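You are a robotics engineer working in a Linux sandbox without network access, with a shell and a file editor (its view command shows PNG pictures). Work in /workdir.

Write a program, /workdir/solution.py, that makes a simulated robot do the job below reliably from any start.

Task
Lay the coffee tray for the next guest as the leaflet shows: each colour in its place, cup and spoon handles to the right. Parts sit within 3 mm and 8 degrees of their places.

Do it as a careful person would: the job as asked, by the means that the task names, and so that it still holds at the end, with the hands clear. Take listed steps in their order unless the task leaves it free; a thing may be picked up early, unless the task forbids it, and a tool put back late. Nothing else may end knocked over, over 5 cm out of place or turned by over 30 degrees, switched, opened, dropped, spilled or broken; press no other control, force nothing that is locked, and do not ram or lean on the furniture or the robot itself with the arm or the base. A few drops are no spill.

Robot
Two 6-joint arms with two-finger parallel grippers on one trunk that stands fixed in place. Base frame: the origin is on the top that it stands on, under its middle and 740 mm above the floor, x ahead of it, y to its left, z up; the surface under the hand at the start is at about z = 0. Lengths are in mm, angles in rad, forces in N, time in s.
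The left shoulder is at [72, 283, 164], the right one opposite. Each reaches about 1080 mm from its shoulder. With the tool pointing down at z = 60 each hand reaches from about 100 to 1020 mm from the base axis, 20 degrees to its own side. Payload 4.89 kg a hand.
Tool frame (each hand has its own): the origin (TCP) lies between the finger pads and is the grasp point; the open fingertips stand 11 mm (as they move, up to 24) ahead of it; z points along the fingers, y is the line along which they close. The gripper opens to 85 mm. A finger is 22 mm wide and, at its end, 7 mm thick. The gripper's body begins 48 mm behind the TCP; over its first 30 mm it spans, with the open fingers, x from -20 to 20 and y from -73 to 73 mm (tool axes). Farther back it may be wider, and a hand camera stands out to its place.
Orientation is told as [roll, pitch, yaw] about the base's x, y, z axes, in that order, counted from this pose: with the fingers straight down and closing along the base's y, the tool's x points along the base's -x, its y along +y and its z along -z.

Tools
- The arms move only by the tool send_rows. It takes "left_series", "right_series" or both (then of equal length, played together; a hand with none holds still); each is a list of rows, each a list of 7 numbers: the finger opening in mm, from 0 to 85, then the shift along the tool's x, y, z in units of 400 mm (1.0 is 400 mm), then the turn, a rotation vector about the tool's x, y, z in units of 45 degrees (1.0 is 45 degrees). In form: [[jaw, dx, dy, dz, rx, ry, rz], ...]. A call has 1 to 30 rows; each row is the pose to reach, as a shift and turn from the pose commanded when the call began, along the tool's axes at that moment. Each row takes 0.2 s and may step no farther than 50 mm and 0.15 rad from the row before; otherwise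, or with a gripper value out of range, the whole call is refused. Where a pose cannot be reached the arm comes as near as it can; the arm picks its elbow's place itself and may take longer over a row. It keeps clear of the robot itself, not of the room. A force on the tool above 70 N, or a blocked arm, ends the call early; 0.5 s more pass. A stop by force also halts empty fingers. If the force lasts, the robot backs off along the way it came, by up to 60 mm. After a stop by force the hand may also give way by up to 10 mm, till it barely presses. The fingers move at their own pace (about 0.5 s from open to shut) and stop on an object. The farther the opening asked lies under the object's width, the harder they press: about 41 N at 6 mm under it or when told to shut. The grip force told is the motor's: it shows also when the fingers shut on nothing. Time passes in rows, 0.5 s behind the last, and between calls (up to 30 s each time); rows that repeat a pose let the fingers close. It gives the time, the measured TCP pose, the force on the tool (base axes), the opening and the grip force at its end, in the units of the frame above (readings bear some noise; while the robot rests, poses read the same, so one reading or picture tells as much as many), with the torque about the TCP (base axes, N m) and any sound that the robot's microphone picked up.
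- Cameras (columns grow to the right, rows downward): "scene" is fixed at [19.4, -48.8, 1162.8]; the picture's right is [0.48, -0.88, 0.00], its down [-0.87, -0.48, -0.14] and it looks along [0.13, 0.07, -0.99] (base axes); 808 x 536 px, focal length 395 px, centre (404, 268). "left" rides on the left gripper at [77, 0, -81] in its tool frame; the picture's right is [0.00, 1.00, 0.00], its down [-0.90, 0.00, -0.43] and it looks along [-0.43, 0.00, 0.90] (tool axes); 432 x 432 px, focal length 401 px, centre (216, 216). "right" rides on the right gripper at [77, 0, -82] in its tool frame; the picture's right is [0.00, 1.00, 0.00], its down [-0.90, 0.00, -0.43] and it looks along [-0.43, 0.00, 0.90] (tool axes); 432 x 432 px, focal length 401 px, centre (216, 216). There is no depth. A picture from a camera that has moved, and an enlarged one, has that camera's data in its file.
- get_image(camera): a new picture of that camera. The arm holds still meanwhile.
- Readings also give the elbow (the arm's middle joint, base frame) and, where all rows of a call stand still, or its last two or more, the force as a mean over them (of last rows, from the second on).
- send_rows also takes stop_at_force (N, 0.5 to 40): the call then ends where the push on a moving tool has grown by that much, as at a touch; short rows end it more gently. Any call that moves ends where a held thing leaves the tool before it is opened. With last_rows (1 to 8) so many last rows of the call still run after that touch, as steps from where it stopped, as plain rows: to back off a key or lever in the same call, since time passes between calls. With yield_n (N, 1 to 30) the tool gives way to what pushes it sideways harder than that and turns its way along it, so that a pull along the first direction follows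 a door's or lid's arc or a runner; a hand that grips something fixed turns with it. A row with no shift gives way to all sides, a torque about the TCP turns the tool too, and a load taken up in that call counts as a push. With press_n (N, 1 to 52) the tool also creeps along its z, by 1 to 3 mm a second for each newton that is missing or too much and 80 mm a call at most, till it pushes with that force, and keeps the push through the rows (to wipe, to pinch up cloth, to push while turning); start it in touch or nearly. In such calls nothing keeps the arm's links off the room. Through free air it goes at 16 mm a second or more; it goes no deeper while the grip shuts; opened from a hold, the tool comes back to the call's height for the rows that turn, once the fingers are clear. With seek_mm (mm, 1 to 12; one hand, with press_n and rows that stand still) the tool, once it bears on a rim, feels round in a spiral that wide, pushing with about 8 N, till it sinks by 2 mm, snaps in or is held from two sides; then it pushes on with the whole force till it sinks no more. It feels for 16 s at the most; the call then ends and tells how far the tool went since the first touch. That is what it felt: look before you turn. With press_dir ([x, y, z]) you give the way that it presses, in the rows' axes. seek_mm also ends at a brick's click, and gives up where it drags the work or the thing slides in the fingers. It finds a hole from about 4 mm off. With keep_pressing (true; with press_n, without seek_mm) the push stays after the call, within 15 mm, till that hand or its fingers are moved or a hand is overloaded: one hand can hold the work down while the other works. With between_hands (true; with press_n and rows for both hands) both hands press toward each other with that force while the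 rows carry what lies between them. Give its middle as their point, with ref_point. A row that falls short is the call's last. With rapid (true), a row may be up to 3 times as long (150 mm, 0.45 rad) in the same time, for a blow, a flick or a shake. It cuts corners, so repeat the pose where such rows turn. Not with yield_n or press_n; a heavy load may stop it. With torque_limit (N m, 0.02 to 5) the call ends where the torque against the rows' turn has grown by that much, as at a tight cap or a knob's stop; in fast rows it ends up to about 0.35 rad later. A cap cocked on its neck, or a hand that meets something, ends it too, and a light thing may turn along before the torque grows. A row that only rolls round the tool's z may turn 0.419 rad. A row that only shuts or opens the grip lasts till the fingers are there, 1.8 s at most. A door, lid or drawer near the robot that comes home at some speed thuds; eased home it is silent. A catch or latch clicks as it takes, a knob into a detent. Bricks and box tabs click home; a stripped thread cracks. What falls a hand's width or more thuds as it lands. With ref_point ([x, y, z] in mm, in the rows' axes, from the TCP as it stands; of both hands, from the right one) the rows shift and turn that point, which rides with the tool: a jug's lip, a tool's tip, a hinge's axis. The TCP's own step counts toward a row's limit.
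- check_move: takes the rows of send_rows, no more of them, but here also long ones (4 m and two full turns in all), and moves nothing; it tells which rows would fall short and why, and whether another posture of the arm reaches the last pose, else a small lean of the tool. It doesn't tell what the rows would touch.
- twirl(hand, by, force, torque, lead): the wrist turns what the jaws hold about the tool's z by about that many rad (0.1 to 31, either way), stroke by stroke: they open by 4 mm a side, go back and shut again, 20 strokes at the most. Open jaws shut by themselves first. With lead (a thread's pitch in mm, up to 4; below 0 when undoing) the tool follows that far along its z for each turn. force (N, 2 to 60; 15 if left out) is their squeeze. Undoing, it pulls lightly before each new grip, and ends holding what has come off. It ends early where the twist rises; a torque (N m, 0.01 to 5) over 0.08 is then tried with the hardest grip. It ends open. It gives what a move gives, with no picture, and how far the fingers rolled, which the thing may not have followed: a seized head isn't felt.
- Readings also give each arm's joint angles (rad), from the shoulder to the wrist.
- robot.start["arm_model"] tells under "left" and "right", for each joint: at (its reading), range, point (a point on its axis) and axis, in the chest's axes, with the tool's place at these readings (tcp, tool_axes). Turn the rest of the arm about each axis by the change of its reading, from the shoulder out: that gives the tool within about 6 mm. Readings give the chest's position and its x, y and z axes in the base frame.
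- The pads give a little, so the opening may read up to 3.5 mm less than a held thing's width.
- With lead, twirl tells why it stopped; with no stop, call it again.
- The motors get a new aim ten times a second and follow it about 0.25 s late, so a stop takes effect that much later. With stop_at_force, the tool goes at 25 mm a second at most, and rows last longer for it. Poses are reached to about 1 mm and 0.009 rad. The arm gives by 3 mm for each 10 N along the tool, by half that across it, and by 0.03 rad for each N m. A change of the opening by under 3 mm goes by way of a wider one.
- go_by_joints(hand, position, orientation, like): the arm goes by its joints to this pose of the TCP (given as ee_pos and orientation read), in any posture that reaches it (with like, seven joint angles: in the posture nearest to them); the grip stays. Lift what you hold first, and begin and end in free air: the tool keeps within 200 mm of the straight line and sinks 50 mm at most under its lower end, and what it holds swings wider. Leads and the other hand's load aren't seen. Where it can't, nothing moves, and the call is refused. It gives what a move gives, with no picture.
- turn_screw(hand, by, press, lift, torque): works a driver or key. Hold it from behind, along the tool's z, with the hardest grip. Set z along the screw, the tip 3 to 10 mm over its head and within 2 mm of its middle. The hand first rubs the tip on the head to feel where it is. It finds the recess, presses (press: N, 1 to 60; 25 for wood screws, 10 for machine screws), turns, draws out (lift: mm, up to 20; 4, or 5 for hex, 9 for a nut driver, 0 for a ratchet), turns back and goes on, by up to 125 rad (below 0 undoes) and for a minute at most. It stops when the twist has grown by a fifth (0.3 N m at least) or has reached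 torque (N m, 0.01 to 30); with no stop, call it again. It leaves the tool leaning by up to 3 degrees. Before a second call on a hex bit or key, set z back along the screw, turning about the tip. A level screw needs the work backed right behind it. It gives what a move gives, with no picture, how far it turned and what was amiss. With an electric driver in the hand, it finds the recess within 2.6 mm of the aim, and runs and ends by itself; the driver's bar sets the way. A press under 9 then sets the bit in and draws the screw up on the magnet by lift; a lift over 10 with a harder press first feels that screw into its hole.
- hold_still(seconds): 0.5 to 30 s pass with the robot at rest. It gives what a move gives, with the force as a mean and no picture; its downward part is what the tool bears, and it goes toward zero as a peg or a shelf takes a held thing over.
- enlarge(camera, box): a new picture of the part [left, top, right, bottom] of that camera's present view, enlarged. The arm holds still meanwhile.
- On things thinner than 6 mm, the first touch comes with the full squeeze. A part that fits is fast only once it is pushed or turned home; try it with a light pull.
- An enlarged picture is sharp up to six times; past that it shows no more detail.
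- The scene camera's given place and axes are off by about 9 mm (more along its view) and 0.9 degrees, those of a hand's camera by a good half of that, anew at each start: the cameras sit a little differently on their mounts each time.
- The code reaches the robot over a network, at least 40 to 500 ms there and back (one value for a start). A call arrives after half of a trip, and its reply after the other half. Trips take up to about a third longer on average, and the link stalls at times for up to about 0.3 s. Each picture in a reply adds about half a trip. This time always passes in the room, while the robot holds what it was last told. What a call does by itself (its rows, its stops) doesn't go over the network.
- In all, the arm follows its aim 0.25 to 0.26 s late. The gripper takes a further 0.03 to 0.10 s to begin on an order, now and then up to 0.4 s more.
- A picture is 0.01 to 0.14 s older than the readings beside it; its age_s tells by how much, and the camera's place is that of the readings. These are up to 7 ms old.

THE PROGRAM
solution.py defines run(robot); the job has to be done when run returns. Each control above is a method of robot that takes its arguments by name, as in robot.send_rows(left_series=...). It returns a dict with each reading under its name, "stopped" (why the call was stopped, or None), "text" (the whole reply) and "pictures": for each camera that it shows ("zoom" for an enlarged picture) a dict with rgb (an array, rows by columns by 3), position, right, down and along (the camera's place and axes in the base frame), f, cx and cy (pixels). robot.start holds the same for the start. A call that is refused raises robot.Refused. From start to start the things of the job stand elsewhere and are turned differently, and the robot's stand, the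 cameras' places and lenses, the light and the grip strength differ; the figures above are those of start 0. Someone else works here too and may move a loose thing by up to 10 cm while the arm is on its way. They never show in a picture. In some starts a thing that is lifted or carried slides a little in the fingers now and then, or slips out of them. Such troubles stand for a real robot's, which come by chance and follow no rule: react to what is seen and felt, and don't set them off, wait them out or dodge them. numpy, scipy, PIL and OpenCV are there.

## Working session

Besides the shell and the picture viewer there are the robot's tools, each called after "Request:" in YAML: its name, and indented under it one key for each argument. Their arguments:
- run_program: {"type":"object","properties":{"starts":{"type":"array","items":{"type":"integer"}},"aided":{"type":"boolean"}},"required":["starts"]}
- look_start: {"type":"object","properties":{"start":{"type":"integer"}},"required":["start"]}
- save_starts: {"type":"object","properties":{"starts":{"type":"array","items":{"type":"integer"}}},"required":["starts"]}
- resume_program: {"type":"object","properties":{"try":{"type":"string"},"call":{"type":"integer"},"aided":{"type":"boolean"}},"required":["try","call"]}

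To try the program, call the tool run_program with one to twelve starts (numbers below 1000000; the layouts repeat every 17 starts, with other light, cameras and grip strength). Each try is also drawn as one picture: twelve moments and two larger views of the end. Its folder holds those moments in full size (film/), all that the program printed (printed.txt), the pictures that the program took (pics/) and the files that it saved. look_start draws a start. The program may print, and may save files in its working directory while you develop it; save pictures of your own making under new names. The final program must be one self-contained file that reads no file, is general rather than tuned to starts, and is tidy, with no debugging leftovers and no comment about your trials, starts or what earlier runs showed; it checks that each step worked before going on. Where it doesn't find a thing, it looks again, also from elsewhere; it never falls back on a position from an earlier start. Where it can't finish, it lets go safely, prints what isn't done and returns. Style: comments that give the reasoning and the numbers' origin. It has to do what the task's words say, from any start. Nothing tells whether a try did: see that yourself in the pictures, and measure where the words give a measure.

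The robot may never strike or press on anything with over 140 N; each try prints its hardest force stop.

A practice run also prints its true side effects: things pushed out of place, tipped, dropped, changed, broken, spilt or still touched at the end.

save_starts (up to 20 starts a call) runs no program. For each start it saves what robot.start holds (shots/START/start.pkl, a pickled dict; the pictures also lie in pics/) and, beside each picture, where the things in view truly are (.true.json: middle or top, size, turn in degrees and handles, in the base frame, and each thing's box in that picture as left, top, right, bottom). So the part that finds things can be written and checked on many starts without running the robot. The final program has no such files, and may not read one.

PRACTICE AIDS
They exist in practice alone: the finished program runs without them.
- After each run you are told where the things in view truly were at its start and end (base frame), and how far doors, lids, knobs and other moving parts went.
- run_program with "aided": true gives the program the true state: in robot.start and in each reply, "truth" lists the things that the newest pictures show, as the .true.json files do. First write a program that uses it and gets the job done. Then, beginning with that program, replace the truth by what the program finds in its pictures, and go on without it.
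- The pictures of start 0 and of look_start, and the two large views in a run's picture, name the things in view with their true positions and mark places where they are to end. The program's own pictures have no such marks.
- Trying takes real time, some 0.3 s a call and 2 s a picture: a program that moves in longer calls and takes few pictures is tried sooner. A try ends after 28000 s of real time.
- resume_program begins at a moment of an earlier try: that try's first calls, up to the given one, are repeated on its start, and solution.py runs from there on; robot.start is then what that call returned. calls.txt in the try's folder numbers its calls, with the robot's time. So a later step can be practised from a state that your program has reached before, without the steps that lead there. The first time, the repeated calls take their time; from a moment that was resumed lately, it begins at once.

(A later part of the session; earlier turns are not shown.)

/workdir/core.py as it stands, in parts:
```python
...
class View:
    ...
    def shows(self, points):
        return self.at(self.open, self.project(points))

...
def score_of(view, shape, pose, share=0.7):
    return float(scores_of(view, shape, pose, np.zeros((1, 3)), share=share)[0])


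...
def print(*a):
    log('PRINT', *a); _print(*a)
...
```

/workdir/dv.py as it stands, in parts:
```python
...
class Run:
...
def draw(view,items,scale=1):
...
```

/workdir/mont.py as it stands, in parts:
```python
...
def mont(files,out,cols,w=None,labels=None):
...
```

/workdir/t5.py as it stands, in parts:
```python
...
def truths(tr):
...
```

```bash
cd /workdir && head -c 29000 src/e_job.py
```

```text
# ------------------------------------------------------------------------- finding the things

@dataclass(eq=False)
class Sort:
    """Parts that may stand in for each other."""
    kind: Kind
    tint: np.ndarray


@dataclass(eq=False)
class Thing:
    sort: Sort
    pose: np.ndarray
    quality: float = 1.0


@dataclass(eq=False)
class Place:
    name: str
    sort: Sort
    seat: np.ndarray        # the part's pose in the tray's frame
    thing: Thing = None     # once it lies there


class Scene:
    """What is known of the table, and the looking that it takes to know it."""

    def __init__(self, robot):
        self.arms = [Arm(robot, "left"), Arm(robot, "right")]
        self.room = Room(self.arms)
        self.arm = None         # the one at work; the other is parked
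        self.tray = None
        self.places = []
        self.loose = []

    def park(self, arm):
        """Turn the arm away from the table's middle, with its hand high over everything."""
        for turn in arm.outward * np.array([1.25, 1.0, 0.7]):
            pose = tool_frame(apply(frame(arm.base * (1, 1, 0), turn), (420, 0, 450)), turn)
            if distance(arm.pose, pose) < 20:
                return
            rows = self.room.route(arm, pose)
            if rows:
                return arm.follow(rows)
        raise Mishap("the %s arm cannot get out of the way" % arm.name)

    def use(self, arm):
        if arm is not self.arm:
            self.park(self.arms[1 - self.arms.index(arm)])
            self.arm = arm

    def free_views(self, arm, poses, points):
        return [pose for pose, gap in zip(poses, self.room.clearance(arm, poses, 85))
                if gap > 15 and self.room.in_sight(arm, pose, points).all()]

    def look_from(self, arm, poses, points):
        """Go to the first of the poses that is free and shows the points, and take a picture."""
        if not len(arm.load):
            arm.opening = 85.0
        for pose in self.free_views(arm, poses, points)[:6]:
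            rows = self.room.route(arm, pose)
            if rows:
                arm.follow(rows)
                return arm.look()
        return None

    def look_at(self, arm, target, distance):
        """A picture of a point from above, with as little turning of the hand as will do."""
        here = angles(arm.pose @ FINGERS_DOWN)[0]
        poses = [arm.viewpoint(target, distance, here + side * turn, lean)
                 for lean in (0.15, 0.4, 0.65) for turn in np.arange(0, 3.2, 0.4) for side in (1, -1)]
        return self.look_from(arm, poses, target[None])

    def set_tray(self, tray):
        self.tray = tray
        self.room.solids["tray"] = [prism(points, tray) for points in TRAY_BLOCKS]

    def find_tray(self):
        for arm in self.arms:
            # 400 mm is well over the leaflet, the tallest thing on the table.
            arm.glide(shifted(arm.pose, (-60, 0, 400 - arm.pose[2, 3])), 40)
        # The hands start to either side of the job.
        middle = np.mean([arm.pose[1, 3] for arm in self.arms])
        poses = [frame(yaw=yaw) for yaw in np.radians(np.arange(-15, 16, 1.5))]
        for y in middle + np.array([0, -250, 250, -500, 500, -750, 750, -125, 125]):
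            arm = self.arms[1] if y < 100 else self.arms[0]
            self.use(arm)
            target = np.array([330, y, 0])
            view = self.look_at(arm, target, 560)
            for _, pose in search(view, TRAY, poses, target, (200, 250), 0.3)[:1] if view else ():
                score, tray = refine(view, TRAY, pose, on_table(pose))
                log("tray", round(score, 2), tray[:3, 3])
                if score > 0.45:
                    self.set_tray(tray)
                    # The wall, and what stands beyond the job's left end: a lampshade of 110 mm,
                    # and further on taller things.
                    self.room.solids["wall"] = [prism(block(100, 3000, 0, 3000, (AREA_X[1] + 100, 0)), tray)]
                    self.room.solids["beyond"] = [
                        prism(block(500, 500, 0, height, (0, AREA_Y[1] + 500 + gap)), tray)
                        for gap, height in ((5, 115), (180, 320))]
                    # Until the leaflet is measured, all the room where it may stand is barred.
                    self.room.solids["leaflet"] = [
                        leaflet_solid(tray @ frame((TRAY_HALF[0] + 10, 0, 0)), 110)]
                    return
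        raise Mishap("the tray was not found")

    def calibrate(self, arm):
        """Find the camera's true mount from views of the tray at several turns and leans."""
        middle = apply(self.tray, (0, 0, TRAY_TOP))
        if norm(middle[:2] - arm.base[:2]) > 800:
            return
        self.use(arm)
        facing = np.arctan2(*(middle - arm.base)[1::-1])
        for _ in range(2):
            views = []
            for along, turn, lean, far in ((-70, 0, 0.15, 380), (70, -0.9, 0.6, 330), (0, -1.9, 0.45, 240),
                                           (-90, 0, 0.45, 230), (100, 0.2, 0.3, 260), (0, 1.7, 0.5, 330)):
                target = apply(self.tray, (0, along * arm.outward, TRAY_TOP))
                poses = [arm.viewpoint(target, far + more, facing + turn * less * arm.outward, lean + tilt)
                         for less in (1, 0.8, 0.5) for more in (0, 60) for tilt in (0, 0.2, -0.2)]
                views.append(self.look_from(arm, poses, target[None]))
            views = [view for view in views if view]
            if len(views) < 4:
                return
            tray, match = calibrate(views, self.tray)
            log(arm.name, len(views), round(match, 2), tray[:3, 3], round(angles(tray)[0], 4), arm.mount[:3, 3], rotvec(arm.mount) * 1000)
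            if match > 0.6:
                arm.tray = tray
                return self.set_tray(tray)
            arm.mount = np.eye(4)
            self.refind_tray(arm)

    def refind_tray(self, arm):
        """Look whether the tray still stands where it stood; what lies in it moves along."""
        view = self.look_at(arm, self.tray[:3, 3], 450)
        poses = [frame((0, 0, self.tray[2, 3]), angles(self.tray)[0] + yaw)
                 for yaw in np.radians(np.arange(-30, 31, 1.5))]
        hits = search(view, TRAY, poses, self.tray[:3, 3], (120, 120), 0.2) if view else []
        if not hits:
            raise Mishap("the tray is not to be seen")
        tray = refine(view, TRAY, hits[0][1], on_table(hits[0][1]))[1]
        log("refind tray", hits[0][0], tray[:3, 3])
        move = tray @ inv(self.tray)
        if distance(tray, self.tray) > 2:
            for arm in self.arms:
                arm.tray = None if arm.tray is None else move @ arm.tray
            self.set_tray(tray)
            for place in self.places:
                if place.thing:
                    self.put(place.thing, move @ place.thing.pose)

    def read_leaflet(self):
        """Measure where the leaflet stands, and list the places with the colours that it shows."""
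        arm, heading = self.arm, angles(self.tray)[0]
        poses = [frame((0, 0, 0), heading + yaw) @ frame((0, 100, 0))
                 for yaw in np.radians(np.arange(-20, 21, 2))]
        for y, far in ((-100, 380), (-100, 470), (0, 420), (-200, 420)):
            target = apply(self.tray, (190, y, 45))
            view = self.look_from(arm, [arm.viewpoint(target, far, heading + yaw, lean)
                                        for yaw in (0, 0.3, -0.3) for lean in (0.75, 0.6)],
                                  apply(self.tray, [(100, y, 40)]))
            hits = search(view, LEAFLET, poses, target * (1, 1, 0), (80, 150), 0.7) if view else []
            if hits:
                break
        else:
            raise Mishap("the leaflet was not found")
        pose = refine(view, LEAFLET, hits[0][1], on_table(hits[0][1]))[1]
        zoom = arm.enlarge(view, apply(pose @ PANEL, (0, 0, 0)), 75)
        score, pose = refine(zoom, LEAFLET, pose, on_table(pose))
        log("leaflet", round(hits[0][0], 2), round(score, 2), apply(pose, (96.5, 0, 0)))
        self.room.solids["leaflet"] = [leaflet_solid(pose)]

        panel = pose @ PANEL
        paper = zoom.colour(apply(panel, grid((-100, 0, 100), (-215, 215))))
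        white = self.white(view) * paper.mean() / self.white(view).mean()
        for kind, seats in STEPS:
            sort = Sort(kind, kind.tint)
            for number, (x, y) in enumerate(seats, 1):
                if kind.tint is None:
                    printed = zoom.colour(apply(panel, grid(x + np.arange(-2, 3), y + np.arange(-6, 7))))
                    # The paper is about twice as bright as the table.
                    sort = Sort(kind, tint(printed, white) + (0, 0, 0.65))
                    log(kind.name, sort.tint)
                name = kind.name if len(seats) == 1 else "%s %d" % (kind.name, number)
                self.places.append(Place(name, sort, frame((x, y, kind.floor), HANDLE_RIGHT)))

    def cells(self, spacing):
        """Points all over the free table."""
        cells = grid(np.arange(*AREA_X, spacing), np.arange(*AREA_Y, spacing))
        cells = apply(self.tray, cells[(abs(cells[:, :2]) > TRAY_HALF).any(1)])
        feet = [(arm.base * (1, 1, 0), arm.base, 100) for arm in self.arms]
        return cells[gaps(cells + (0, 0, 20), self.room.solids["leaflet"] + self.room.solids["wall"],
                          MAST + feet) > 15]

    def white(self, view):
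        """The table's colour in this view; if it shows too little of it, as it was last seen."""
        cells = self.cells(15)
        cells = cells[self.room.in_sight(view.arm, view.tool, cells, 0.52)]
        if view.shows(cells).sum() > 20 or view.arm.white is None:
            view.arm.white = view.colour(cells) if len(cells) else np.median(view.rgb, axis=(0, 1))
        return view.arm.white

    def put(self, thing, pose):
        thing.pose = pose
        self.room.solids[thing] = [prism(hull, pose) for hull in thing.sort.kind.shape.hulls]

    def forget(self, thing):
        self.room.solids.pop(thing, None)
        if thing in self.loose:
            self.loose.remove(thing)

    def wanted(self, sort):
        return sum(place.sort is sort and not place.thing for place in self.places)

    def missing(self):
        return [place for place in self.places if not place.thing and self.wanted(place.sort)
                > sum(thing.sort is place.sort for thing in self.loose)]

    def sightings(self, view, kind):
        """The parts of a kind that a view shows standing on the table or on their stand."""
        sorts = {place.sort for place in self.places if place.sort.kind is kind and not place.thing}
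        if not sorts:
            return []
        camera = view.pose
        far = (self.tray[2, 3] - camera[2, 3]) / camera[2, 2]
        middle, white = apply(camera, (0, 0, far)), self.white(view)
        height = view.arm.tray[2, 3] - min((points[:, 2].min() for points in kind.stand), default=0)
        poses = [frame((0, 0, height), angles(self.tray)[0] + HANDLE_RIGHT + turn)
                 for turn in ((0, -0.06, 0.06, -0.12, 0.12) if kind.stand else (0,))]

        def judge(picture, score, pose):
            seen = tint(picture.colour(apply(pose, kind.patch)), white)
            sort = max(sorts, key=lambda sort: likeness(seen, sort.tint))
            return Thing(sort, pose, score * np.sqrt(np.nan_to_num(likeness(seen, sort.tint))))

        found = []
        for score, pose in search(view, CUP_RIM if kind is CUP else kind.shape, poses, middle,
                                  (0.62 * far,) * 2, 0.33):
            x, y, _ = apply(inv(self.tray), pose[:3, 3])
            if (AREA_X[0] < x < AREA_X[1] and AREA_Y[0] < y < AREA_Y[1]
                    and (abs(x) > TRAY_HALF[0] or abs(y) > TRAY_HALF[1])
                    and self.room.in_sight(view.arm, view.tool, apply(pose, [kind.middle]), 0.52)[0]
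                    and judge(view, score, pose).quality > 0.22):
                if kind is CUP:
                    pose = turn_handle(view, pose)[0]
                found.append(judge(view, *refine(view, kind.shape, pose,
                                                 on_table(pose, not kind.round), (3, 2))))
        return [thing for thing in found if thing.quality > 0.3]

    def notice(self, view):
        """Bring the list of loose parts up to date with a view of the table."""
        found = [thing for kind, _ in STEPS for thing in self.sightings(view, kind)]
        for thing in list(self.loose):
            if self.room.in_sight(view.arm, view.tool, apply(thing.pose, thing.sort.kind.points)).all():
                self.forget(thing)
        kept = []
        # Round things pass for each other; where sightings coincide, the best one is believed.
        for thing in sorted(self.loose + found, key=lambda thing: -thing.quality):
            if (all(norm(thing.pose[:2, 3] - other.pose[:2, 3]) > 28 for other in kept)
                    and sum(other.sort is thing.sort for other in kept) < self.wanted(thing.sort)):
                kept.append(thing)
        for thing in list(self.loose):
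            self.forget(thing)
        self.loose = kept
        for thing in kept:
            self.put(thing, thing.pose)
        log("notice", view.index, [(t.sort.kind.name[:4], round(float(t.quality), 2), *t.pose[:2, 3].round().astype(int).tolist()) for t in kept if t in found], len(kept))

    def survey(self, far):
        """Look over the table until all the parts that are still wanted have been seen."""
        cells = self.cells(30) + (0, 0, 25)
        unseen = np.ones(len(cells), bool)
        for own_side in (True, False):
            for arm in sorted(self.arms, key=lambda arm: arm is not self.arm):
                if arm.tray is None:
                    continue
                untried = unseen & (norm(cells[:, :2] - arm.base[:2], axis=1) < 950)
                if own_side and all(other.tray is not None for other in self.arms):
                    untried &= cells[:, 1] * arm.outward > -40
                while untried.sum() > (12 if own_side else 0) and self.missing():
                    self.use(arm)
                    target, view = self.look_over(arm, cells[untried], far)
                    if view:
                        self.notice(view)
                        unseen &= ~self.room.in_sight(arm, arm.pose, cells)
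                    untried &= unseen & (norm(cells - target, axis=1) > 70)

    def look_over(self, arm, cells, far):
        """A picture that takes in as many of the cells as it can, and the cell that it aims at."""
        crowd = np.exp(-(norm(cells[:, None] - cells, axis=-1) / (0.35 * far)) ** 4).sum(1)
        target, here = cells[crowd.argmax()], angles(arm.pose @ FINGERS_DOWN)[0]
        poses = self.free_views(arm, [arm.viewpoint(target, far, yaw, lean) for lean in (0.1, 0.35)
                                      for yaw in np.arange(12) * np.pi / 6], target[None])
        poses.sort(key=lambda pose: 4 * abs(arm.posture(pose)[1] - here)
                   - self.room.in_sight(arm, pose, cells).sum())
        return target, self.look_from(arm, poses, target[None])

    def find(self, sort, near=None):
        """A loose part of this sort; looks near a point, and then everywhere, if none is known."""
        for attempt in range(4):
            things = [thing for thing in self.loose if thing.sort is sort]
            if things:
                return max(things, key=lambda thing: thing.quality)
            if attempt == 0 and near is not None:
                view = self.look_at(self.arm, near, 380)
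                if view:
                    self.notice(view)
            elif 0 < attempt < 3:
                self.survey(480 if attempt == 1 else 360)
        raise Mishap("it was not found")


# ----------------------------------------------------------------------------- laying the tray

SPINS = [frame(yaw=yaw) for yaw in np.arange(24) * np.pi / 12]
PLAY = 14.0     # the fingers open this much wider than the part, to pass it without touching
HOVER = 22.0    # a held part waits this high over its seat's edge, so the camera sees the seat


class Job(Scene):
    def goal(self, place):
        """Where the part has to go, as the arm at work measures it."""
        goal = self.arm.tray @ place.seat
        pot = next(other.thing for other in self.places if other.sort.kind is POT)
        if place.sort.kind is LID:
            goal[:2, 3] = pot.pose[:2, 3]
        return goal

    def best_pose(self, poses, opening, rise, ignore):
        """(cost, index) of the tool pose with the most room round it, there and `rise` over it."""
        arm = self.arm
        clear = lambda poses: self.room.clearance(arm, poses, opening, np.zeros((0, 4)), ignore)
        best = np.inf, None
        free = np.flatnonzero(clear(poses) > 1.5)
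        # The gap under the fingertips is small by design, so room is judged a little higher up.
        beside = np.minimum(clear([above(poses[i], 8) for i in free]), 10)
        over = np.minimum(clear([above(poses[i], rise) for i in free]), 15)
        for index, room in zip(free, 1.5 * beside + over):
            if room > 10:
                turn = arm.posture(poses[index])[1] - np.arctan2(*(poses[index][:3, 3] - arm.base)[1::-1])
                best = min(best, (30 - room + 0.7 * abs(turn), index))
        return best

    def plan(self, thing, place, ignore):
        """(grip, tool pose to pick, part's pose when laid) for the arm at work, or None."""
        kind, goal = thing.sort.kind, self.goal(place)
        spins = SPINS if kind.round else SPINS[:1]
        best = np.inf, None
        for grip in sorted(kind.grips, key=lambda grip: grip.cost):
            if grip.cost >= best[0]:
                break
            picks = [thing.pose @ spin @ grip.pose for spin in spins]
            cost, first = self.best_pose(picks, grip.width + PLAY, 70, (thing, *ignore))
            if grip.cost + cost < best[0]:
                more, last = self.best_pose([goal @ spin @ grip.pose for spin in spins],
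                                            grip.width + PLAY, 70, (thing, *ignore))
                if grip.cost + cost + more < best[0]:
                    best = grip.cost + cost + more, (grip, picks[first], spins[last] @ inv(spins[first]))
        log("plan", self.arm.name, round(best[0], 1), best[1] and (np.degrees(angles(best[1][1] @ FINGERS_DOWN)).round(), np.degrees(angles(goal @ best[1][2] @ inv(thing.pose) @ best[1][1] @ FINGERS_DOWN)).round()))
        return best[1]

    def pick(self, thing, grip, pose):
        """Grip the part and lift it; returns its pose in the tool's frame."""
        arm, kind = self.arm, thing.sort.kind
        arm.opening = min(grip.width + PLAY, 85)
        tips = apply(pose, oblong(11, 0, tip_lead(grip.width)))[:, 2].min()
        ready = apply(thing.pose, kind.points)[:, 2].max() + 8 - tips
        # Below 85 mm the fingers could meet a part that someone has moved there.
        self.room.travel(arm, above(pose, max(85 - tips, ready + 12)))
        if arm.feel(above(pose, ready), 5):
            raise Mishap("something is in the way")

        view = arm.look()
        score, seen = locate(view, kind, thing.pose, 10)
        alike = likeness(tint(view.colour(apply(seen, kind.patch)), self.white(view)), thing.sort.tint)
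        log("  close", view.index, round(score, 2), round(float(alike), 2), seen[:3, 3], (seen - thing.pose)[:2, 3], round(np.degrees(angles(seen)[0]), 1))
        if not (score > 0.4 and alike > 0.03):
            raise Mishap("it is not where it was seen")
        pose = seen @ inv(thing.pose) @ pose
        self.put(thing, seen)
        arm.glide(above(pose, ready - 4))
        if arm.feel(pose, 4):
            raise Mishap("the fingers touched something")
        # 6 mm under the part's width gives the full squeeze.
        arm.set_fingers(grip.width - 8)
        off = apply(inv(pose), arm.pose[:3, 3])
        log("  grip", arm.width, off)
        if not self.holds(grip):
            raise Mishap("the grip missed")

        held = shifted(inv(pose) @ seen, -off * (1, 0, 1))
        arm.load = np.c_[apply(held, kind.points), np.zeros(len(kind.points))]
        self.forget(thing)
        arm.glide(above(arm.aim, 22 + max((points[:, 2].max() for points in kind.stand), default=0)), 10)
        return held

    def holds(self, grip):
        # The soft pads make the opening read up to 3.5 mm under the part's width.
        return max(grip.width - 6, 2) < self.arm.width < grip.width + 4

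    def tray_in(self, view):
        """The tray's pose in a close view of it, or None if it is not where it should be."""
        for place in self.places:
            if place.thing:
                view.hide(place.sort.kind.shape, place.thing.pose, 3)
        tray = follow_tray(view.arm.tray, view)
        score = score_of(view, TRAY, tray, share=0.03)
        log("  tray", round(score, 2), (tray - view.arm.tray)[:2, 3])
        return tray if score > 0.25 else None

    def insert(self, place, held, spin, grip):
        """Carry the part to its seat and lower it in."""
        arm, kind = self.arm, place.sort.kind
        depth = kind.brim - kind.floor
        for _ in range(4):
            self.room.travel(arm, above(self.goal(place) @ spin @ inv(held), depth + HOVER))
            view = arm.look()
            score, seen = locate_in_hand(view, kind, held)
            log("  held", view.index, round(score, 2), (seen - held)[:3, 3], np.degrees(rotvec(seen @ inv(held))).round(1), arm.width)
            if not self.holds(grip):
                raise Mishap("it slipped out of the fingers")
            if score > 0.3:
                held = seen
                arm.load = np.c_[apply(held, kind.points), np.zeros(len(kind.points))]
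            view.hide(kind.shape, view.tool @ held, 2)
            tray = self.tray_in(view)
            if tray is None:
                self.refind_tray(arm)
                continue
            pose = tray @ inv(arm.tray) @ self.goal(place) @ spin @ inv(held)
            if self.lower(pose, depth):
                return pose @ held
            arm.glide(above(arm.aim, 12), 10)
        raise Mishap("it would not go into its seat")

    def lower(self, pose, depth):
        """Lower the held part through the seat's edge, `depth` over pose; True if it got in."""
        arm = self.arm
        for height in (depth + 11, depth + 6, depth + 3):
            arm.glide(above(pose, height), 8)
        log("  over", (arm.pose - pose)[:3, 3], (arm.aim - pose)[:3, 3])
        touched = arm.feel(above(pose, -3), 1.5)
        log("  down", touched, (arm.pose - pose)[:3, 3])
        if touched and arm.pose[2, 3] - pose[2, 3] > depth / 2:
            # The seats leave a millimetre of play, and the arm may be off by as much.
            arm.send([arm.aim] * 3, press_n=5, seek_mm=3, press_dir=(-arm.aim[2, :3]).tolist())
            log("  seek", (arm.pose - pose)[:3, 3])
        return arm.pose[2, 3] - pose[2, 3] < depth / 2

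    def let_go(self, width):
        arm = self.arm
        arm.set_fingers(width + PLAY)
        arm.load = np.zeros((0, 4))
        arm.glide(above(arm.aim, 60), 12)

    def inspect(self, view, place):
        """Whether the view shows the part properly in its place."""
        kind, goal = place.sort.kind, self.goal(place)
        view.level = goal[2, 3] + kind.brim - kind.floor
        score, pose = locate(view, kind, goal, 8)
        off = inv(goal) @ pose
        log("  laid", view.index, round(score, 2), (pose - goal)[:2, 3], round(np.degrees(angles(off)[0]), 1))
        self.put(place.thing, pose)
        # The task allows 3 mm and 8 degrees; the rest is left for the error of measuring.
        return score > 0.35 and norm(off[:2, 3]) < 2.2 and abs(angles(off)[0]) < np.radians(6)

    def choose(self, thing, place):
        arms = sorted((arm for arm in self.arms if arm.tray is not None),
                      key=lambda arm: norm(thing.pose[:2, 3] - arm.base[:2]))
        for ignore, arm in itertools.product(((), ("beyond",)), arms):
            self.use(arm)
            plan = self.plan(thing, place, ignore)
            if plan:
                return plan
        raise Mishap("neither hand can grip it and lay it")

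    def lay(self, place):
        near = None
        for _ in range(5):
            thing = self.find(place.sort, near)
            near = thing.pose[:3, 3]
            try:
                grip, pose, spin = self.choose(thing, place)
                held = self.pick(thing, grip, pose)
                laid = self.insert(place, held, spin, grip)
                place.thing = thing
                self.put(thing, laid)
                self.let_go(grip.width)
                if not self.inspect(self.arm.look(), place):
                    log("NOT IN PLACE")
                return
            except Mishap as mishap:
                log("MISHAP", mishap)
                self.forget(thing)
                self.let_go(self.arm.width)


def run(robot):
    job = Job(robot)
    job.find_tray()
    first = job.arm
    job.calibrate(first)
    job.read_leaflet()
    job.calibrate(job.arms[1 - job.arms.index(first)])
    job.survey(480)
    for thing in job.loose:
        job.room.solids.setdefault("stands", []).extend(prism(points, thing.pose) for points in thing.sort.kind.stand)
    for place in job.places:
        log("==", place.name)
        checkpoint(job)
        job.lay(place)
    job.park(job.arm)
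```

```bash
cd /workdir && cat src/z_dev.py dv.py mont.py ed.py build.sh t5.py t9.py; cat t10.py t11.py; ls runs/009_start1 runs/009_start1/pics | head -80
```

```text
# ======================= DEV HARNESS =======================
import pickle as _pickle, sys as _sys, time as _time, traceback as _tb
_real_run = run
_LOG = {'views': [], 'calls': [], 'states': {}}
_out = open('dev.txt', 'w') if __name__ != 'core' else _sys.stdout
_print = print
_clock = [0]
def log(*a):
    _print('%6.1f' % _clock[0], *a, file=_out, flush=True)
def print(*a):
    log('PRINT', *a); _print(*a)
def checkpoint(job): pass
class _Proxy:
    def __init__(s, r): s._r = r; s.start = r.start; s.Refused = r.Refused; s.n = 0
    def __getattr__(s, k):
        f = getattr(s._r, k)
        def g(**kw):
            s.n += 1
            r = f(**kw)
            if 'clock' in r: _clock[0] = r['clock']
            if r.get('stopped') and not ('stop_at_force' in kw and 'force' in r['stopped'][:60]): log('   call', s.n, k, 'STOPPED', r['stopped'][:300])
            if k == 'send_rows':
                known = ('clock', 'left_', 'right_', 'chest', 'head pan')
                extra = [l for l in r['text'].split('\n') if not l.startswith(known) and not (r.get('stopped') and r['stopped'] in l)]
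                if extra: log('   call', s.n, 'SAYS', str(extra)[:300])
            _LOG['calls'].append((s.n, k, kw, {a: b for a, b in r.items() if a not in ('pictures',)}))
            s.last = r
            return r
        return g
_vi = View.__init__
def _vinit(self, picture, arm):
    _vi(self, picture, arm)
    if __name__ == 'core': return
    self.index = len(_LOG['views'])
    _LOG['views'].append(dict(picture=picture, arm=arm.name, tool=arm.pose, width=arm.width, mount=arm.mount, call=arm.robot.n,
        truth=arm.robot.last.get('truth'), caller=[f.name for f in _tb.extract_stack()[-7:-1]], tray=arm.tray))
View.__init__ = _vinit
def run(robot):
    np.set_printoptions(precision=2, suppress=True, linewidth=170)
    t = _time.time(); c = _time.process_time()
    try:
        _real_run(_Proxy(robot))
    except Exception:
        log(_tb.format_exc()); _print(_tb.format_exc()[-600:])
    _LOG['start'] = robot.start
    _pickle.dump(_LOG, open('log.pkl', 'wb'))
    _print('real %.0f cpu %.0f views %d' % (_time.time() - t, _time.process_time() - c, len(_LOG['views'])))
import pickle,time,glob,sys,os
import numpy as np
from core import *
import core
from mont import mont
np.set_printoptions(precision=2, suppress=True, linewidth=170)
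class R: pass
class Run:
    def __init__(s,d):
        s.d=d;s.L=pickle.load(open(d+'/log.pkl','rb'));r=R();r.start=s.L['start'];s.robot=r
        s.arms={n:Arm(r,n) for n in('left','right')};s.views=s.L['views'];s.calls=s.L['calls']
        s.mount={};s.tray={}
        for v in s.views:
            s.mount[v['arm']]=v['mount']
            if v['tray'] is not None: s.tray[v['arm']]=v['tray']
        for n,m in s.mount.items(): s.arms[n].mount=m
    def put(s,name,tool,width=85):
        a=s.arms[name];a.pose=a.aim=tool;a.width=width;a.tray=s.tray.get(name);return a
    def V(s,i):
        v=s.views[i];w=View(v['picture'],s.put(v['arm'],v['tool'],v['width']));w.index=i;return w
    def idx(s,caller,arm=None): return [i for i,v in enumerate(s.views) if caller in v['caller'] and arm in(None,v['arm'])]
def draw(view,items,scale=1):
    im=cv2.resize(view.rgb.astype(np.uint8),None,fx=scale,fy=scale,interpolation=cv2.INTER_CUBIC)
    for shape,pose,label in items:
        pts,_=outline(shape,pose,view)
        px=(view.project(apply(pose,pts))+.5)*scale
        for q in px: cv2.circle(im,(int(q[0]),int(q[1])),0 if scale<2 else 1,(255,255,0),-1)
        if label and len(px): cv2.putText(im,label,(int(px[:,0].min()),int(px[:,1].min())-3),0,.4,(255,255,0))
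    return im
import sys
from PIL import Image, ImageDraw
def mont(files,out,cols,w=None,labels=None):
    ims=[Image.open(f).convert('RGB') if isinstance(f,str) else Image.fromarray(f) for f in files]
    if w: ims=[i.resize((w,int(i.height*w/i.width)),Image.LANCZOS) for i in ims]
    W=max(i.width for i in ims);H=max(i.height for i in ims)
    rows=(len(ims)+cols-1)//cols
    m=Image.new('RGB',(W*cols,H*rows))
    for k,i in enumerate(ims):
        m.paste(i,((k%cols)*W,(k//cols)*H))
        if labels: ImageDraw.Draw(m).text(((k%cols)*W+3,(k//cols)*H+3),str(labels[k]),fill=(255,255,0))
    m.save(out)
if __name__=='__main__':
    mont(sys.argv[4:],sys.argv[1],int(sys.argv[2]),int(sys.argv[3]) or None,[f.split('/')[-1] for f in sys.argv[4:]])
def edit(p,*pairs):
    s=open(p).read()
    for a,b in zip(pairs[::2],pairs[1::2]):
        assert s.count(a)==1,(s.count(a),a)
        s=s.replace(a,b)
    open(p,'w').write(s)
def cut(p,a,b,new):
    s=open(p).read();i=s.index(a);j=s.index(b,i) if b else len(s)
    open(p,'w').write(s[:i]+new+s[j:])
cd /workdir
cat src/a_head.py src/b_things.py src/c_vision.py src/d_arm.py src/e_job.py src/z_dev.py > core.py
cp core.py solution.py
python3 -c "import core"
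from dv import *
KINDS={'tea packet':PACKET,'coffee capsule':CAPSULE,'milk pot':MILK,'sugar pot':POT,'sugar pot lid':LID,'espresso cup':CUP,'espresso spoon':SPOON}
def truths(tr):
    out=[]
    th=tr['things'] if isinstance(tr,dict) else tr
    for t in th:
        k=KINDS.get(t['name'])
        if not k: continue
        c=np.array(t['centre'],float);y=np.radians(t['yaw'])
        if k is CUP: c[:2]-=11.5*np.array([np.cos(y),np.sin(y)])
        c[2]=t['foot_top_z'][0]
        out.append((k,frame(c,y)))
    return out
PAN={PACKET:[(.33,-1.65,-.76),(-.8,-.9,-1.23),(1.47,-.22,-1.31)],CAPSULE:[(.65,.88,-1.08),(-.62,.52,-1.05),(.85,-1.1,-1.12),(.18,-.1,-1.9)]}
if __name__=='__main__':
  for s in (1,10,15):
    r=Run('runs/006_start%d'%s)
    for i in r.idx('survey'):
        V=r.V(i);T=truths(r.views[i]['truth'])
        cam=V.pose;mid=cam[:3,3]-cam[:3,2]*cam[2,3]/cam[2,2]
        tray=r.tray[r.views[i]['arm']]
        cells=grid(np.arange(-330,330,15),np.arange(-500,500,15));cells=apply(tray,cells[(abs(cells[:,:2])>TRAY_HALF).any(1)&(cells[:,0]<130)])
        white=V.colour(cells)
        t0=time.time();out=[]
        for k,_ in STEPS:
            poses=[frame((0,0,{PACKET:5,SPOON:13}[k]),-np.pi/2+a) for a in(-.1,-.05,0,.05,.1)] if k.stand else [frame()]
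            want=[k.tint] if k.tint else [np.array(c)*(1,1,1)+(0,0,.65) for c in PAN[k]]
            for sc,p in search(V,Shape(CUP.shape.hulls,CUP.shape.faces[:1],CUP.shape.holes,True) if k is CUP else k.shape,poses,mid,(280,280),0.4):
                loc=apply(inv(tray),p[:3,3])
                if (abs(loc[:2])<TRAY_HALF).all() or not(AREA_X[0]<loc[0]<AREA_X[1] and AREA_Y[0]<loc[1]<AREA_Y[1]): continue
                d=[(norm(p[:2,3]-q[:2,3]),kk,q) for kk,q in T];d=min(d,key=lambda x:x[0]) if d else (99,None)
                ok=d[0]<7 and d[1] is k
                t=tint(V.colour(apply(p,k.patch)),white);lk=max(likeness(t,w) for w in want)
                if not ok and not lk>.2: continue
                h=''
                if k is CUP: p,h=turn_handle(V,p);h='h%.2f'%h
                sc2,p=refine(V,k.shape,p,on_table(p,not k.round),(3,2))
                t=tint(V.colour(apply(p,k.patch)),white);lk=max(likeness(t,w) for w in want)
                if ok: out.append('OK %s %.2f lk%.2f %s d%.1f %s'%(k.name,sc2,lk,t,norm(p[:2,3]-d[2][:2,3]),h+('' if k.round else ' a%.0f'%np.degrees(wrap(angles(p)[0]-angles(d[2])[0])))))
                elif sc2>.5 and lk>.2: out.append('   x %s %.2f lk%.2f (%s) %s %s'%(k.name,sc2,lk,d[1].name if d[0]<25 else '',V.project(p[:3,3]).round(),h))
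        print('---',s,i,'t %.1f'%(time.time()-t0));print('\n'.join(out))
from t5 import *
def crop(V,k,p,size=110,sc=4,pose2=None):
    im=draw(V,[(k.shape,p,'')],sc)
    c=(V.project(apply(p,k.points.mean(0)))*sc).astype(int);h=size*sc//2
    im=cv2.copyMakeBorder(im,h,h,h,h,cv2.BORDER_CONSTANT);c=np.clip(c,0,432*sc)
    return im[c[1]:c[1]+2*h,c[0]:c[0]+2*h].copy()
if __name__=='__main__':
  ims=[];lab=[]
  for s in (1,10,15):
    r=Run('runs/006_start%d'%s)
    for i in r.idx('survey'):
        V=r.V(i)
        for k,p in truths(r.views[i]['truth']):
            if k in(CUP,SPOON) and V.shows(p[:3,3]):
                ims.append(crop(V,k,p,100));lab.append((s,i,k.name,round(score_of(V,k.shape,p),2)))
  o=sorted(range(len(ims)),key=lambda i:lab[i][2])[:16]
  mont([ims[i] for i in o],'v/cs.png',4,labels=[lab[i] for i in o])
from t5 import *
import json,core
class Fake:
    class Refused(Exception): pass
    def __init__(s,start):
        s.start=start;s.r={k:v for k,v in start.items()};s.rows=0
    def send_rows(s,**kw):
        for n in('left','right'):
            if n+'_series' in kw:
                r,p,y=s.r[n+'_orientation'];P=tool_frame(s.r[n+'_ee_pos'],y,p,r);prev=np.eye(4)
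                for row in kw[n+'_series']:
                    row=np.array(row);st=np.eye(4);st[:3,3]=row[1:4]*400;st[:3,:3]=Rotation.from_rotvec(row[4:]*np.pi/4).as_matrix()
                    assert norm(st[:3,3]-prev[:3,3])<50 and norm(rotvec(inv(prev)@st))<.15;prev=st;s.rows+=1
                P=P@st;y,p,r=angles(P@FINGERS_DOWN);s.r[n+'_ee_pos']=P[:3,3];s.r[n+'_orientation']=[r,p,y];s.r[n+'_grip_width']=row[0]
        s.r['stopped']=None;return s.r
def world(s):
    th=[]
    for c in('scene','left','right'):
        for t in json.load(open('shots/%d/pics/000_%s.true.json'%(s,c)))['things']:
            if not any(u['name']==t['name'] and u['centre']==t['centre'] for u in th): th.append(t)
    return th
def setup(s):
    rb=Fake(pickle.load(open('shots/%d/start.pkl'%s,'rb')));job=Job(rb);th=world(s)
    tr=[t for t in th if t['name']=='coffee tray']
    if not tr:
        p=[t['centre'] for t in th if t['name']=='tea packet'];sp=[t['centre'] for t in th if t['name']=='espresso spoon']
        c=(np.mean(p,0)[:2]-(22,-330)) if len(p)==3 else (np.mean(sp,0)[:2]-(-81,273));tr=[{'centre':c}]
    tr=tr[0];tray=frame((*tr['centre'][:2],0));job.set_tray(tray)
    lf=([t for t in th if t['name']=='leaflet']+[{'centre':tray[:2,3]+(250,0),'yaw':-90}])[0];lp=frame((*lf['centre'][:2],0),np.radians(lf['yaw']+90))@frame((-96.5,0,0))
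    job.room.solids['leaflet']=[leaflet_solid(lp)]
    job.room.solids["wall"] = [prism(block(100, 3000, 0, 3000, (AREA_X[1] + 100, 0)), tray)]
    job.room.solids["beyond"] = [prism(block(500, 500, 0, height, (0, AREA_Y[1] + 500 + gap)), tray) for gap, height in ((5, 115), (180, 320))]
    for a in job.arms:
        a.glide(shifted(a.pose, (-60, 0, 400 - a.pose[2, 3])), 40)
        if norm(tray[:2,3]-a.base[:2])<800: a.tray=tray
    T=truths(th)
    for kind,seats in STEPS:
        so=Sort(kind,None)
        for x,y in seats: job.places.append(Place(kind.name,so,frame((x,y,kind.floor),HANDLE_RIGHT)))
        for k,p in T:
            if k is kind:
                if k is SPOON: p[2,3]=13
                t=Thing(so,p);job.loose.append(t);job.put(t,p);job.room.solids.setdefault("stands", []).extend(prism(q,p) for q in kind.stand)
    return rb,job
if __name__=='__main__':
  last=[None];core.log=lambda *a:last.__setitem__(0,a)
  for s in map(int,sys.argv[1:]):
    rb,job=setup(s);out=[];t0=time.time()
    for pl in job.places:
        c=[t for t in job.loose if t.sort is pl.sort]
        if not c:
            if pl.sort.kind is POT: pl.thing=Thing(pl.sort,job.tray@pl.seat)
            out.append(pl.name[:3]+'?');continue
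        t=c[0];k=t.sort.kind
        try:
            grip,pose,spin=job.choose(t,pl);arm=job.arm;arm.opening=grip.width+PLAY
            job.room.travel(arm,above(pose,70));arm.glide(pose);arm.opening=arm.width=grip.width;held=inv(pose)@t.pose
            arm.load=np.c_[apply(held,k.points),np.zeros(len(k.points))];job.forget(t);arm.glide(above(pose,22+max((q[:,2].max() for q in k.stand),default=0)))
            G=job.goal(pl)@spin@inv(held);r=job.room.route(arm,above(G,k.brim-k.floor+HOVER))
            hi=max((q@held)[2,3] for q in r);arm.follow(r);arm.glide(G);pl.thing=t;job.put(t,G@held);job.let_go(grip.width)
            out.append('%s:%s c%.0f p%.0f h%.0f n%d'%(pl.name[:3],arm.name[0],last[0][2],last[0][3][0][1],hi,len(r)))
        except (Mishap,TypeError) as e:
            out.append('%s:FAIL(%s %s)'%(pl.name,e,t.pose[:2,3]));job.forget(t);job.arm.load=np.zeros((0,4));job.arm.glide(above(job.arm.aim,80))
            if k is POT: pl.thing=t
    print(s,'%.0fs'%(time.time()-t0),' | '.join(out))
from t10 import *
core.log=lambda *a:None
def why(job,arm,pose,opening):
    room=job.room;balls=np.vstack([hand_balls(opening),arm.load]);po=arm.posture(pose)
    if not po: return 'unreachable'
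    pl=po[0];hand=apply(pose,balls[:,:3]);body=np.vstack([hand,pl[4:],np.linspace(pl[2],pl[3],6)]);rad=np.r_[balls[:,3],[58]*8]
    res=[]
    for o,g in room.solids.items():
        d=gaps(body,g,[])-rad;res.append((d.min().round(1),o if isinstance(o,str) else o.sort.kind.name,int(d.argmin())))
    for i,r in enumerate(room.rods(arm,30)):
        d=gaps(body,[],[r])-rad;res.append((d.min().round(1),'rod%d'%i,int(d.argmin())))
    for i,r in enumerate(arm.rods(pl)):
        d=gaps(hand,[],[r])-balls[:,3];res.append((d.min().round(1),'own%d'%i,int(d.argmin())))
    return [(float(a),b,c) for a,b,c in sorted(res)[:2]]
orig=Room.route
def route(self,arm,goal):
    r=orig(self,arm,goal)
    if r is None:
        print('NO ROUTE',arm.name,arm.aim[:3,3],np.degrees(angles(arm.aim@FINGERS_DOWN)),goal[:3,3],np.degrees(angles(goal@FINGERS_DOWN)))
        for p in(arm.aim,goal):
            for h in(0,15,40,100,200): print('   ',h,why(job,arm,above(p,h),max(arm.opening,arm.width)))
    return r
Room.route=route
src=open('t10.py').read().split("if __name__=='__main__':")[1]
exec('if 1:'+src)
runs/009_start1:
calls.txt
dev.txt
film
film.png
log.pkl
pics
printed.txt
solution.py

runs/009_start1/pics:
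000_left.json
000_left.png
000_right.json
000_right.png
000_scene.json
000_scene.png
006_right.json
006_right.png
009_right.json
009_right.png
011_right.json
011_right.png
014_right.json
014_right.png
016_right.json
016_right.png
019_right.json
019_right.png
021_right.json
021_right.png
024_right.json
024_right.png
025_zoom.json
025_zoom.png
030_left.json
030_left.png
032_left.json
032_left.png
035_left.json
035_left.png
037_left.json
037_left.png
040_left.json
040_left.png
042_left.json
042_left.png
045_left.json
045_left.png
048_left.json
048_left.png
051_left.json
051_left.png
054_left.json
054_left.png
058_right.json
058_right.png
061_right.json
061_right.png
064_right.json
064_right.png
067_right.json
067_right.png
070_right.json
070_right.png
072_right.json
072_right.png
075_right.json
075_right.png
077_right.json
077_right.png
```

View /workdir/start0/pics/000_scene.png

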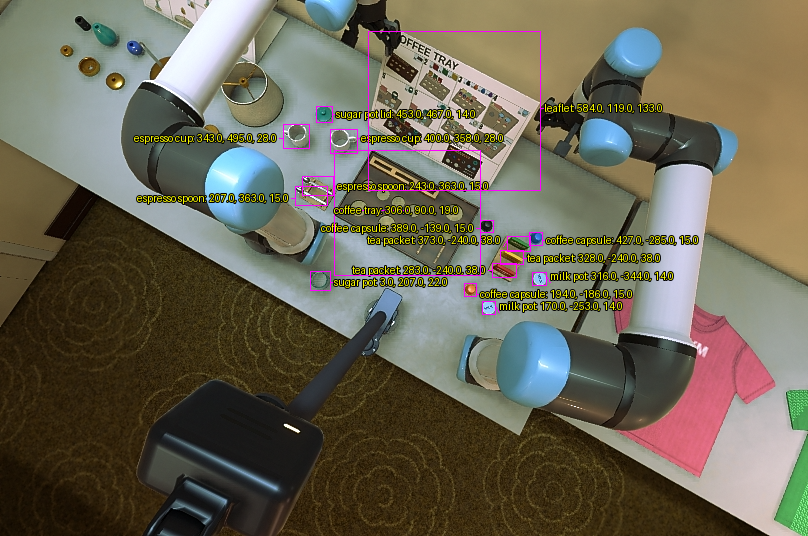

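```bash
cd /workdir && cat > t12.py <<'E'
from t5 import *
r=Run(sys.argv[1]);idx=list(map(int,sys.argv[2:]))
ims=[]
for i in idx:
    V=r.V(i);T=truths(r.views[i]['truth'] or [])
    ims.append(draw(V,[(k.shape,p,'%s %.2f'%(k.name[:4],score_of(V,k.shape,p))) for k,p in T if V.shows(p[:3,3])]))
mont(ims,'v/m.png',4,labels=idx)
E
python3 t12.py runs/009_start1 15 16 17 18 19 20 22 23; python3 -c "
from t5 import *
r=Run('runs/009_start1')
for t in r.views[15]['truth']['things'] if isinstance(r.views[15]['truth'],dict) else r.views[15]['truth']: print(t)
print([c[3]['right_ee_pos'] for c in r.calls[-3:]],[c[3]['right_orientation'] for c in r.calls[-3:]],r.calls[-1][3]['left_ee_pos'])
"
```

```text
   0.0 PRINT {'name': 'tea packet', 'centre': [328.0, -340.0, 38.0], 'size': [56.0, 9.0, 66.0], 'yaw': -90.0, 'tilt': 0, 'foot_top_z': [5.0, 71.0]}
{'name': 'tea packet', 'centre': [328.0, -340.0, 38.0], 'size': [56.0, 9.0, 66.0], 'yaw': -90.0, 'tilt': 0, 'foot_top_z': [5.0, 71.0]}
   0.0 PRINT {'name': 'tea packet', 'centre': [373.0, -340.0, 38.0], 'size': [56.0, 9.0, 66.0], 'yaw': -90.0, 'tilt': 0, 'foot_top_z': [5.0, 71.0]}
{'name': 'tea packet', 'centre': [373.0, -340.0, 38.0], 'size': [56.0, 9.0, 66.0], 'yaw': -90.0, 'tilt': 0, 'foot_top_z': [5.0, 71.0]}
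   0.0 PRINT {'name': 'tea packet', 'centre': [283.0, -340.0, 38.0], 'size': [56.0, 9.0, 66.0], 'yaw': -90.0, 'tilt': 0, 'foot_top_z': [5.0, 71.0]}
{'name': 'tea packet', 'centre': [283.0, -340.0, 38.0], 'size': [56.0, 9.0, 66.0], 'yaw': -90.0, 'tilt': 0, 'foot_top_z': [5.0, 71.0]}
   0.0 PRINT {'name': 'coffee capsule', 'centre': [347.0, -257.0, 15.0], 'size': [37.0, 37.0, 29.0], 'yaw': -38.0, 'tilt': 0, 'foot_top_z': [0.0, 29.0]}
{'name': 'coffee capsule', 'centre': [347.0, -257.0, 15.0], 'size': [37.0, 37.0, 29.0], 'yaw': -38.0, 'tilt': 0, 'foot_top_z': [0.0, 29.0]}
   0.0 PRINT {'name': 'coffee capsule', 'centre': [465.0, -417.0, 15.0], 'size': [37.0, 37.0, 29.0], 'yaw': 7.0, 'tilt': 0, 'foot_top_z': [0.0, 29.0]}
{'name': 'coffee capsule', 'centre': [465.0, -417.0, 15.0], 'size': [37.0, 37.0, 29.0], 'yaw': 7.0, 'tilt': 0, 'foot_top_z': [0.0, 29.0]}
   0.0 PRINT {'name': 'coffee capsule', 'centre': [417.0, -299.0, 15.0], 'size': [37.0, 37.0, 29.0], 'yaw': -156.0, 'tilt': 0, 'foot_top_z': [0.0, 29.0]}
{'name': 'coffee capsule', 'centre': [417.0, -299.0, 15.0], 'size': [37.0, 37.0, 29.0], 'yaw': -156.0, 'tilt': 0, 'foot_top_z': [0.0, 29.0]}
   0.0 PRINT {'name': 'coffee capsule', 'centre': [219.0, -371.0, 15.0], 'size': [37.0, 37.0, 29.0], 'yaw': -98.0, 'tilt': 0, 'foot_top_z': [0.0, 29.0]}
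{'name': 'coffee capsule', 'centre': [219.0, -371.0, 15.0], 'size': [37.0, 37.0, 29.0], 'yaw': -98.0, 'tilt': 0, 'foot_top_z': [0.0, 29.0]}
   0.0 PRINT {'name': 'milk pot', 'centre': [209.0, -257.0, 14.0], 'size': [38.0, 38.0, 28.0], 'yaw': -86.0, 'tilt': 0, 'foot_top_z': [0.0, 29.0]}
{'name': 'milk pot', 'centre': [209.0, -257.0, 14.0], 'size': [38.0, 38.0, 28.0], 'yaw': -86.0, 'tilt': 0, 'foot_top_z': [0.0, 29.0]}
   0.0 PRINT {'name': 'sugar pot', 'centre': [279.0, 373.0, 22.0], 'size': [50.0, 50.0, 44.0], 'yaw': 167.0, 'tilt': 0, 'foot_top_z': [0.0, 44.0]}
{'name': 'sugar pot', 'centre': [279.0, 373.0, 22.0], 'size': [50.0, 50.0, 44.0], 'yaw': 167.0, 'tilt': 0, 'foot_top_z': [0.0, 44.0]}
   0.0 PRINT {'name': 'sugar pot lid', 'centre': [12.0, 144.0, 14.0], 'size': [51.0, 51.0, 27.0], 'yaw': 40.0, 'tilt': 0, 'foot_top_z': [0.0, 27.0]}
{'name': 'sugar pot lid', 'centre': [12.0, 144.0, 14.0], 'size': [51.0, 51.0, 27.0], 'yaw': 40.0, 'tilt': 0, 'foot_top_z': [0.0, 27.0]}
   0.0 PRINT {'name': 'espresso cup', 'centre': [343.0, 260.0, 28.0], 'size': [77.0, 54.0, 56.0], 'yaw': 77.0, 'tilt': 0, 'foot_top_z': [0.0, 56.0]}
{'name': 'espresso cup', 'centre': [343.0, 260.0, 28.0], 'size': [77.0, 54.0, 56.0], 'yaw': 77.0, 'tilt': 0, 'foot_top_z': [0.0, 56.0]}
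   0.0 PRINT {'name': 'espresso cup', 'centre': [473.0, 261.0, 28.0], 'size': [77.0, 54.0, 56.0], 'yaw': -30.0, 'tilt': 0, 'foot_top_z': [0.0, 56.0]}
{'name': 'espresso cup', 'centre': [473.0, 261.0, 28.0], 'size': [77.0, 54.0, 56.0], 'yaw': -30.0, 'tilt': 0, 'foot_top_z': [0.0, 56.0]}
   0.0 PRINT {'name': 'espresso spoon', 'centre': [207.0, 263.0, 15.0], 'size': [106.0, 19.0, 6.0], 'yaw': -90.0, 'tilt': 0, 'foot_top_z': [12.0, 19.0]}
{'name': 'espresso spoon', 'centre': [207.0, 263.0, 15.0], 'size': [106.0, 19.0, 6.0], 'yaw': -90.0, 'tilt': 0, 'foot_top_z': [12.0, 19.0]}
   0.0 PRINT {'name': 'espresso spoon', 'centre': [243.0, 263.0, 15.0], 'size': [106.0, 19.0, 6.0], 'yaw': -90.0, 'tilt': 0, 'foot_top_z': [12.0, 19.0]}
{'name': 'espresso spoon', 'centre': [243.0, 263.0, 15.0], 'size': [106.0, 19.0, 6.0], 'yaw': -90.0, 'tilt': 0, 'foot_top_z': [12.0, 19.0]}Traceback (most recent call last):
  File "<string>", line 5, in <module>
    print([c[3]['right_ee_pos'] for c in r.calls[-3:]],[c[3]['right_orientation'] for c in r.calls[-3:]],r.calls[-1][3]['left_ee_pos'])
           ~~~~^^^^^^^^^^^^^^^^
KeyError: 'right_ee_pos'
```

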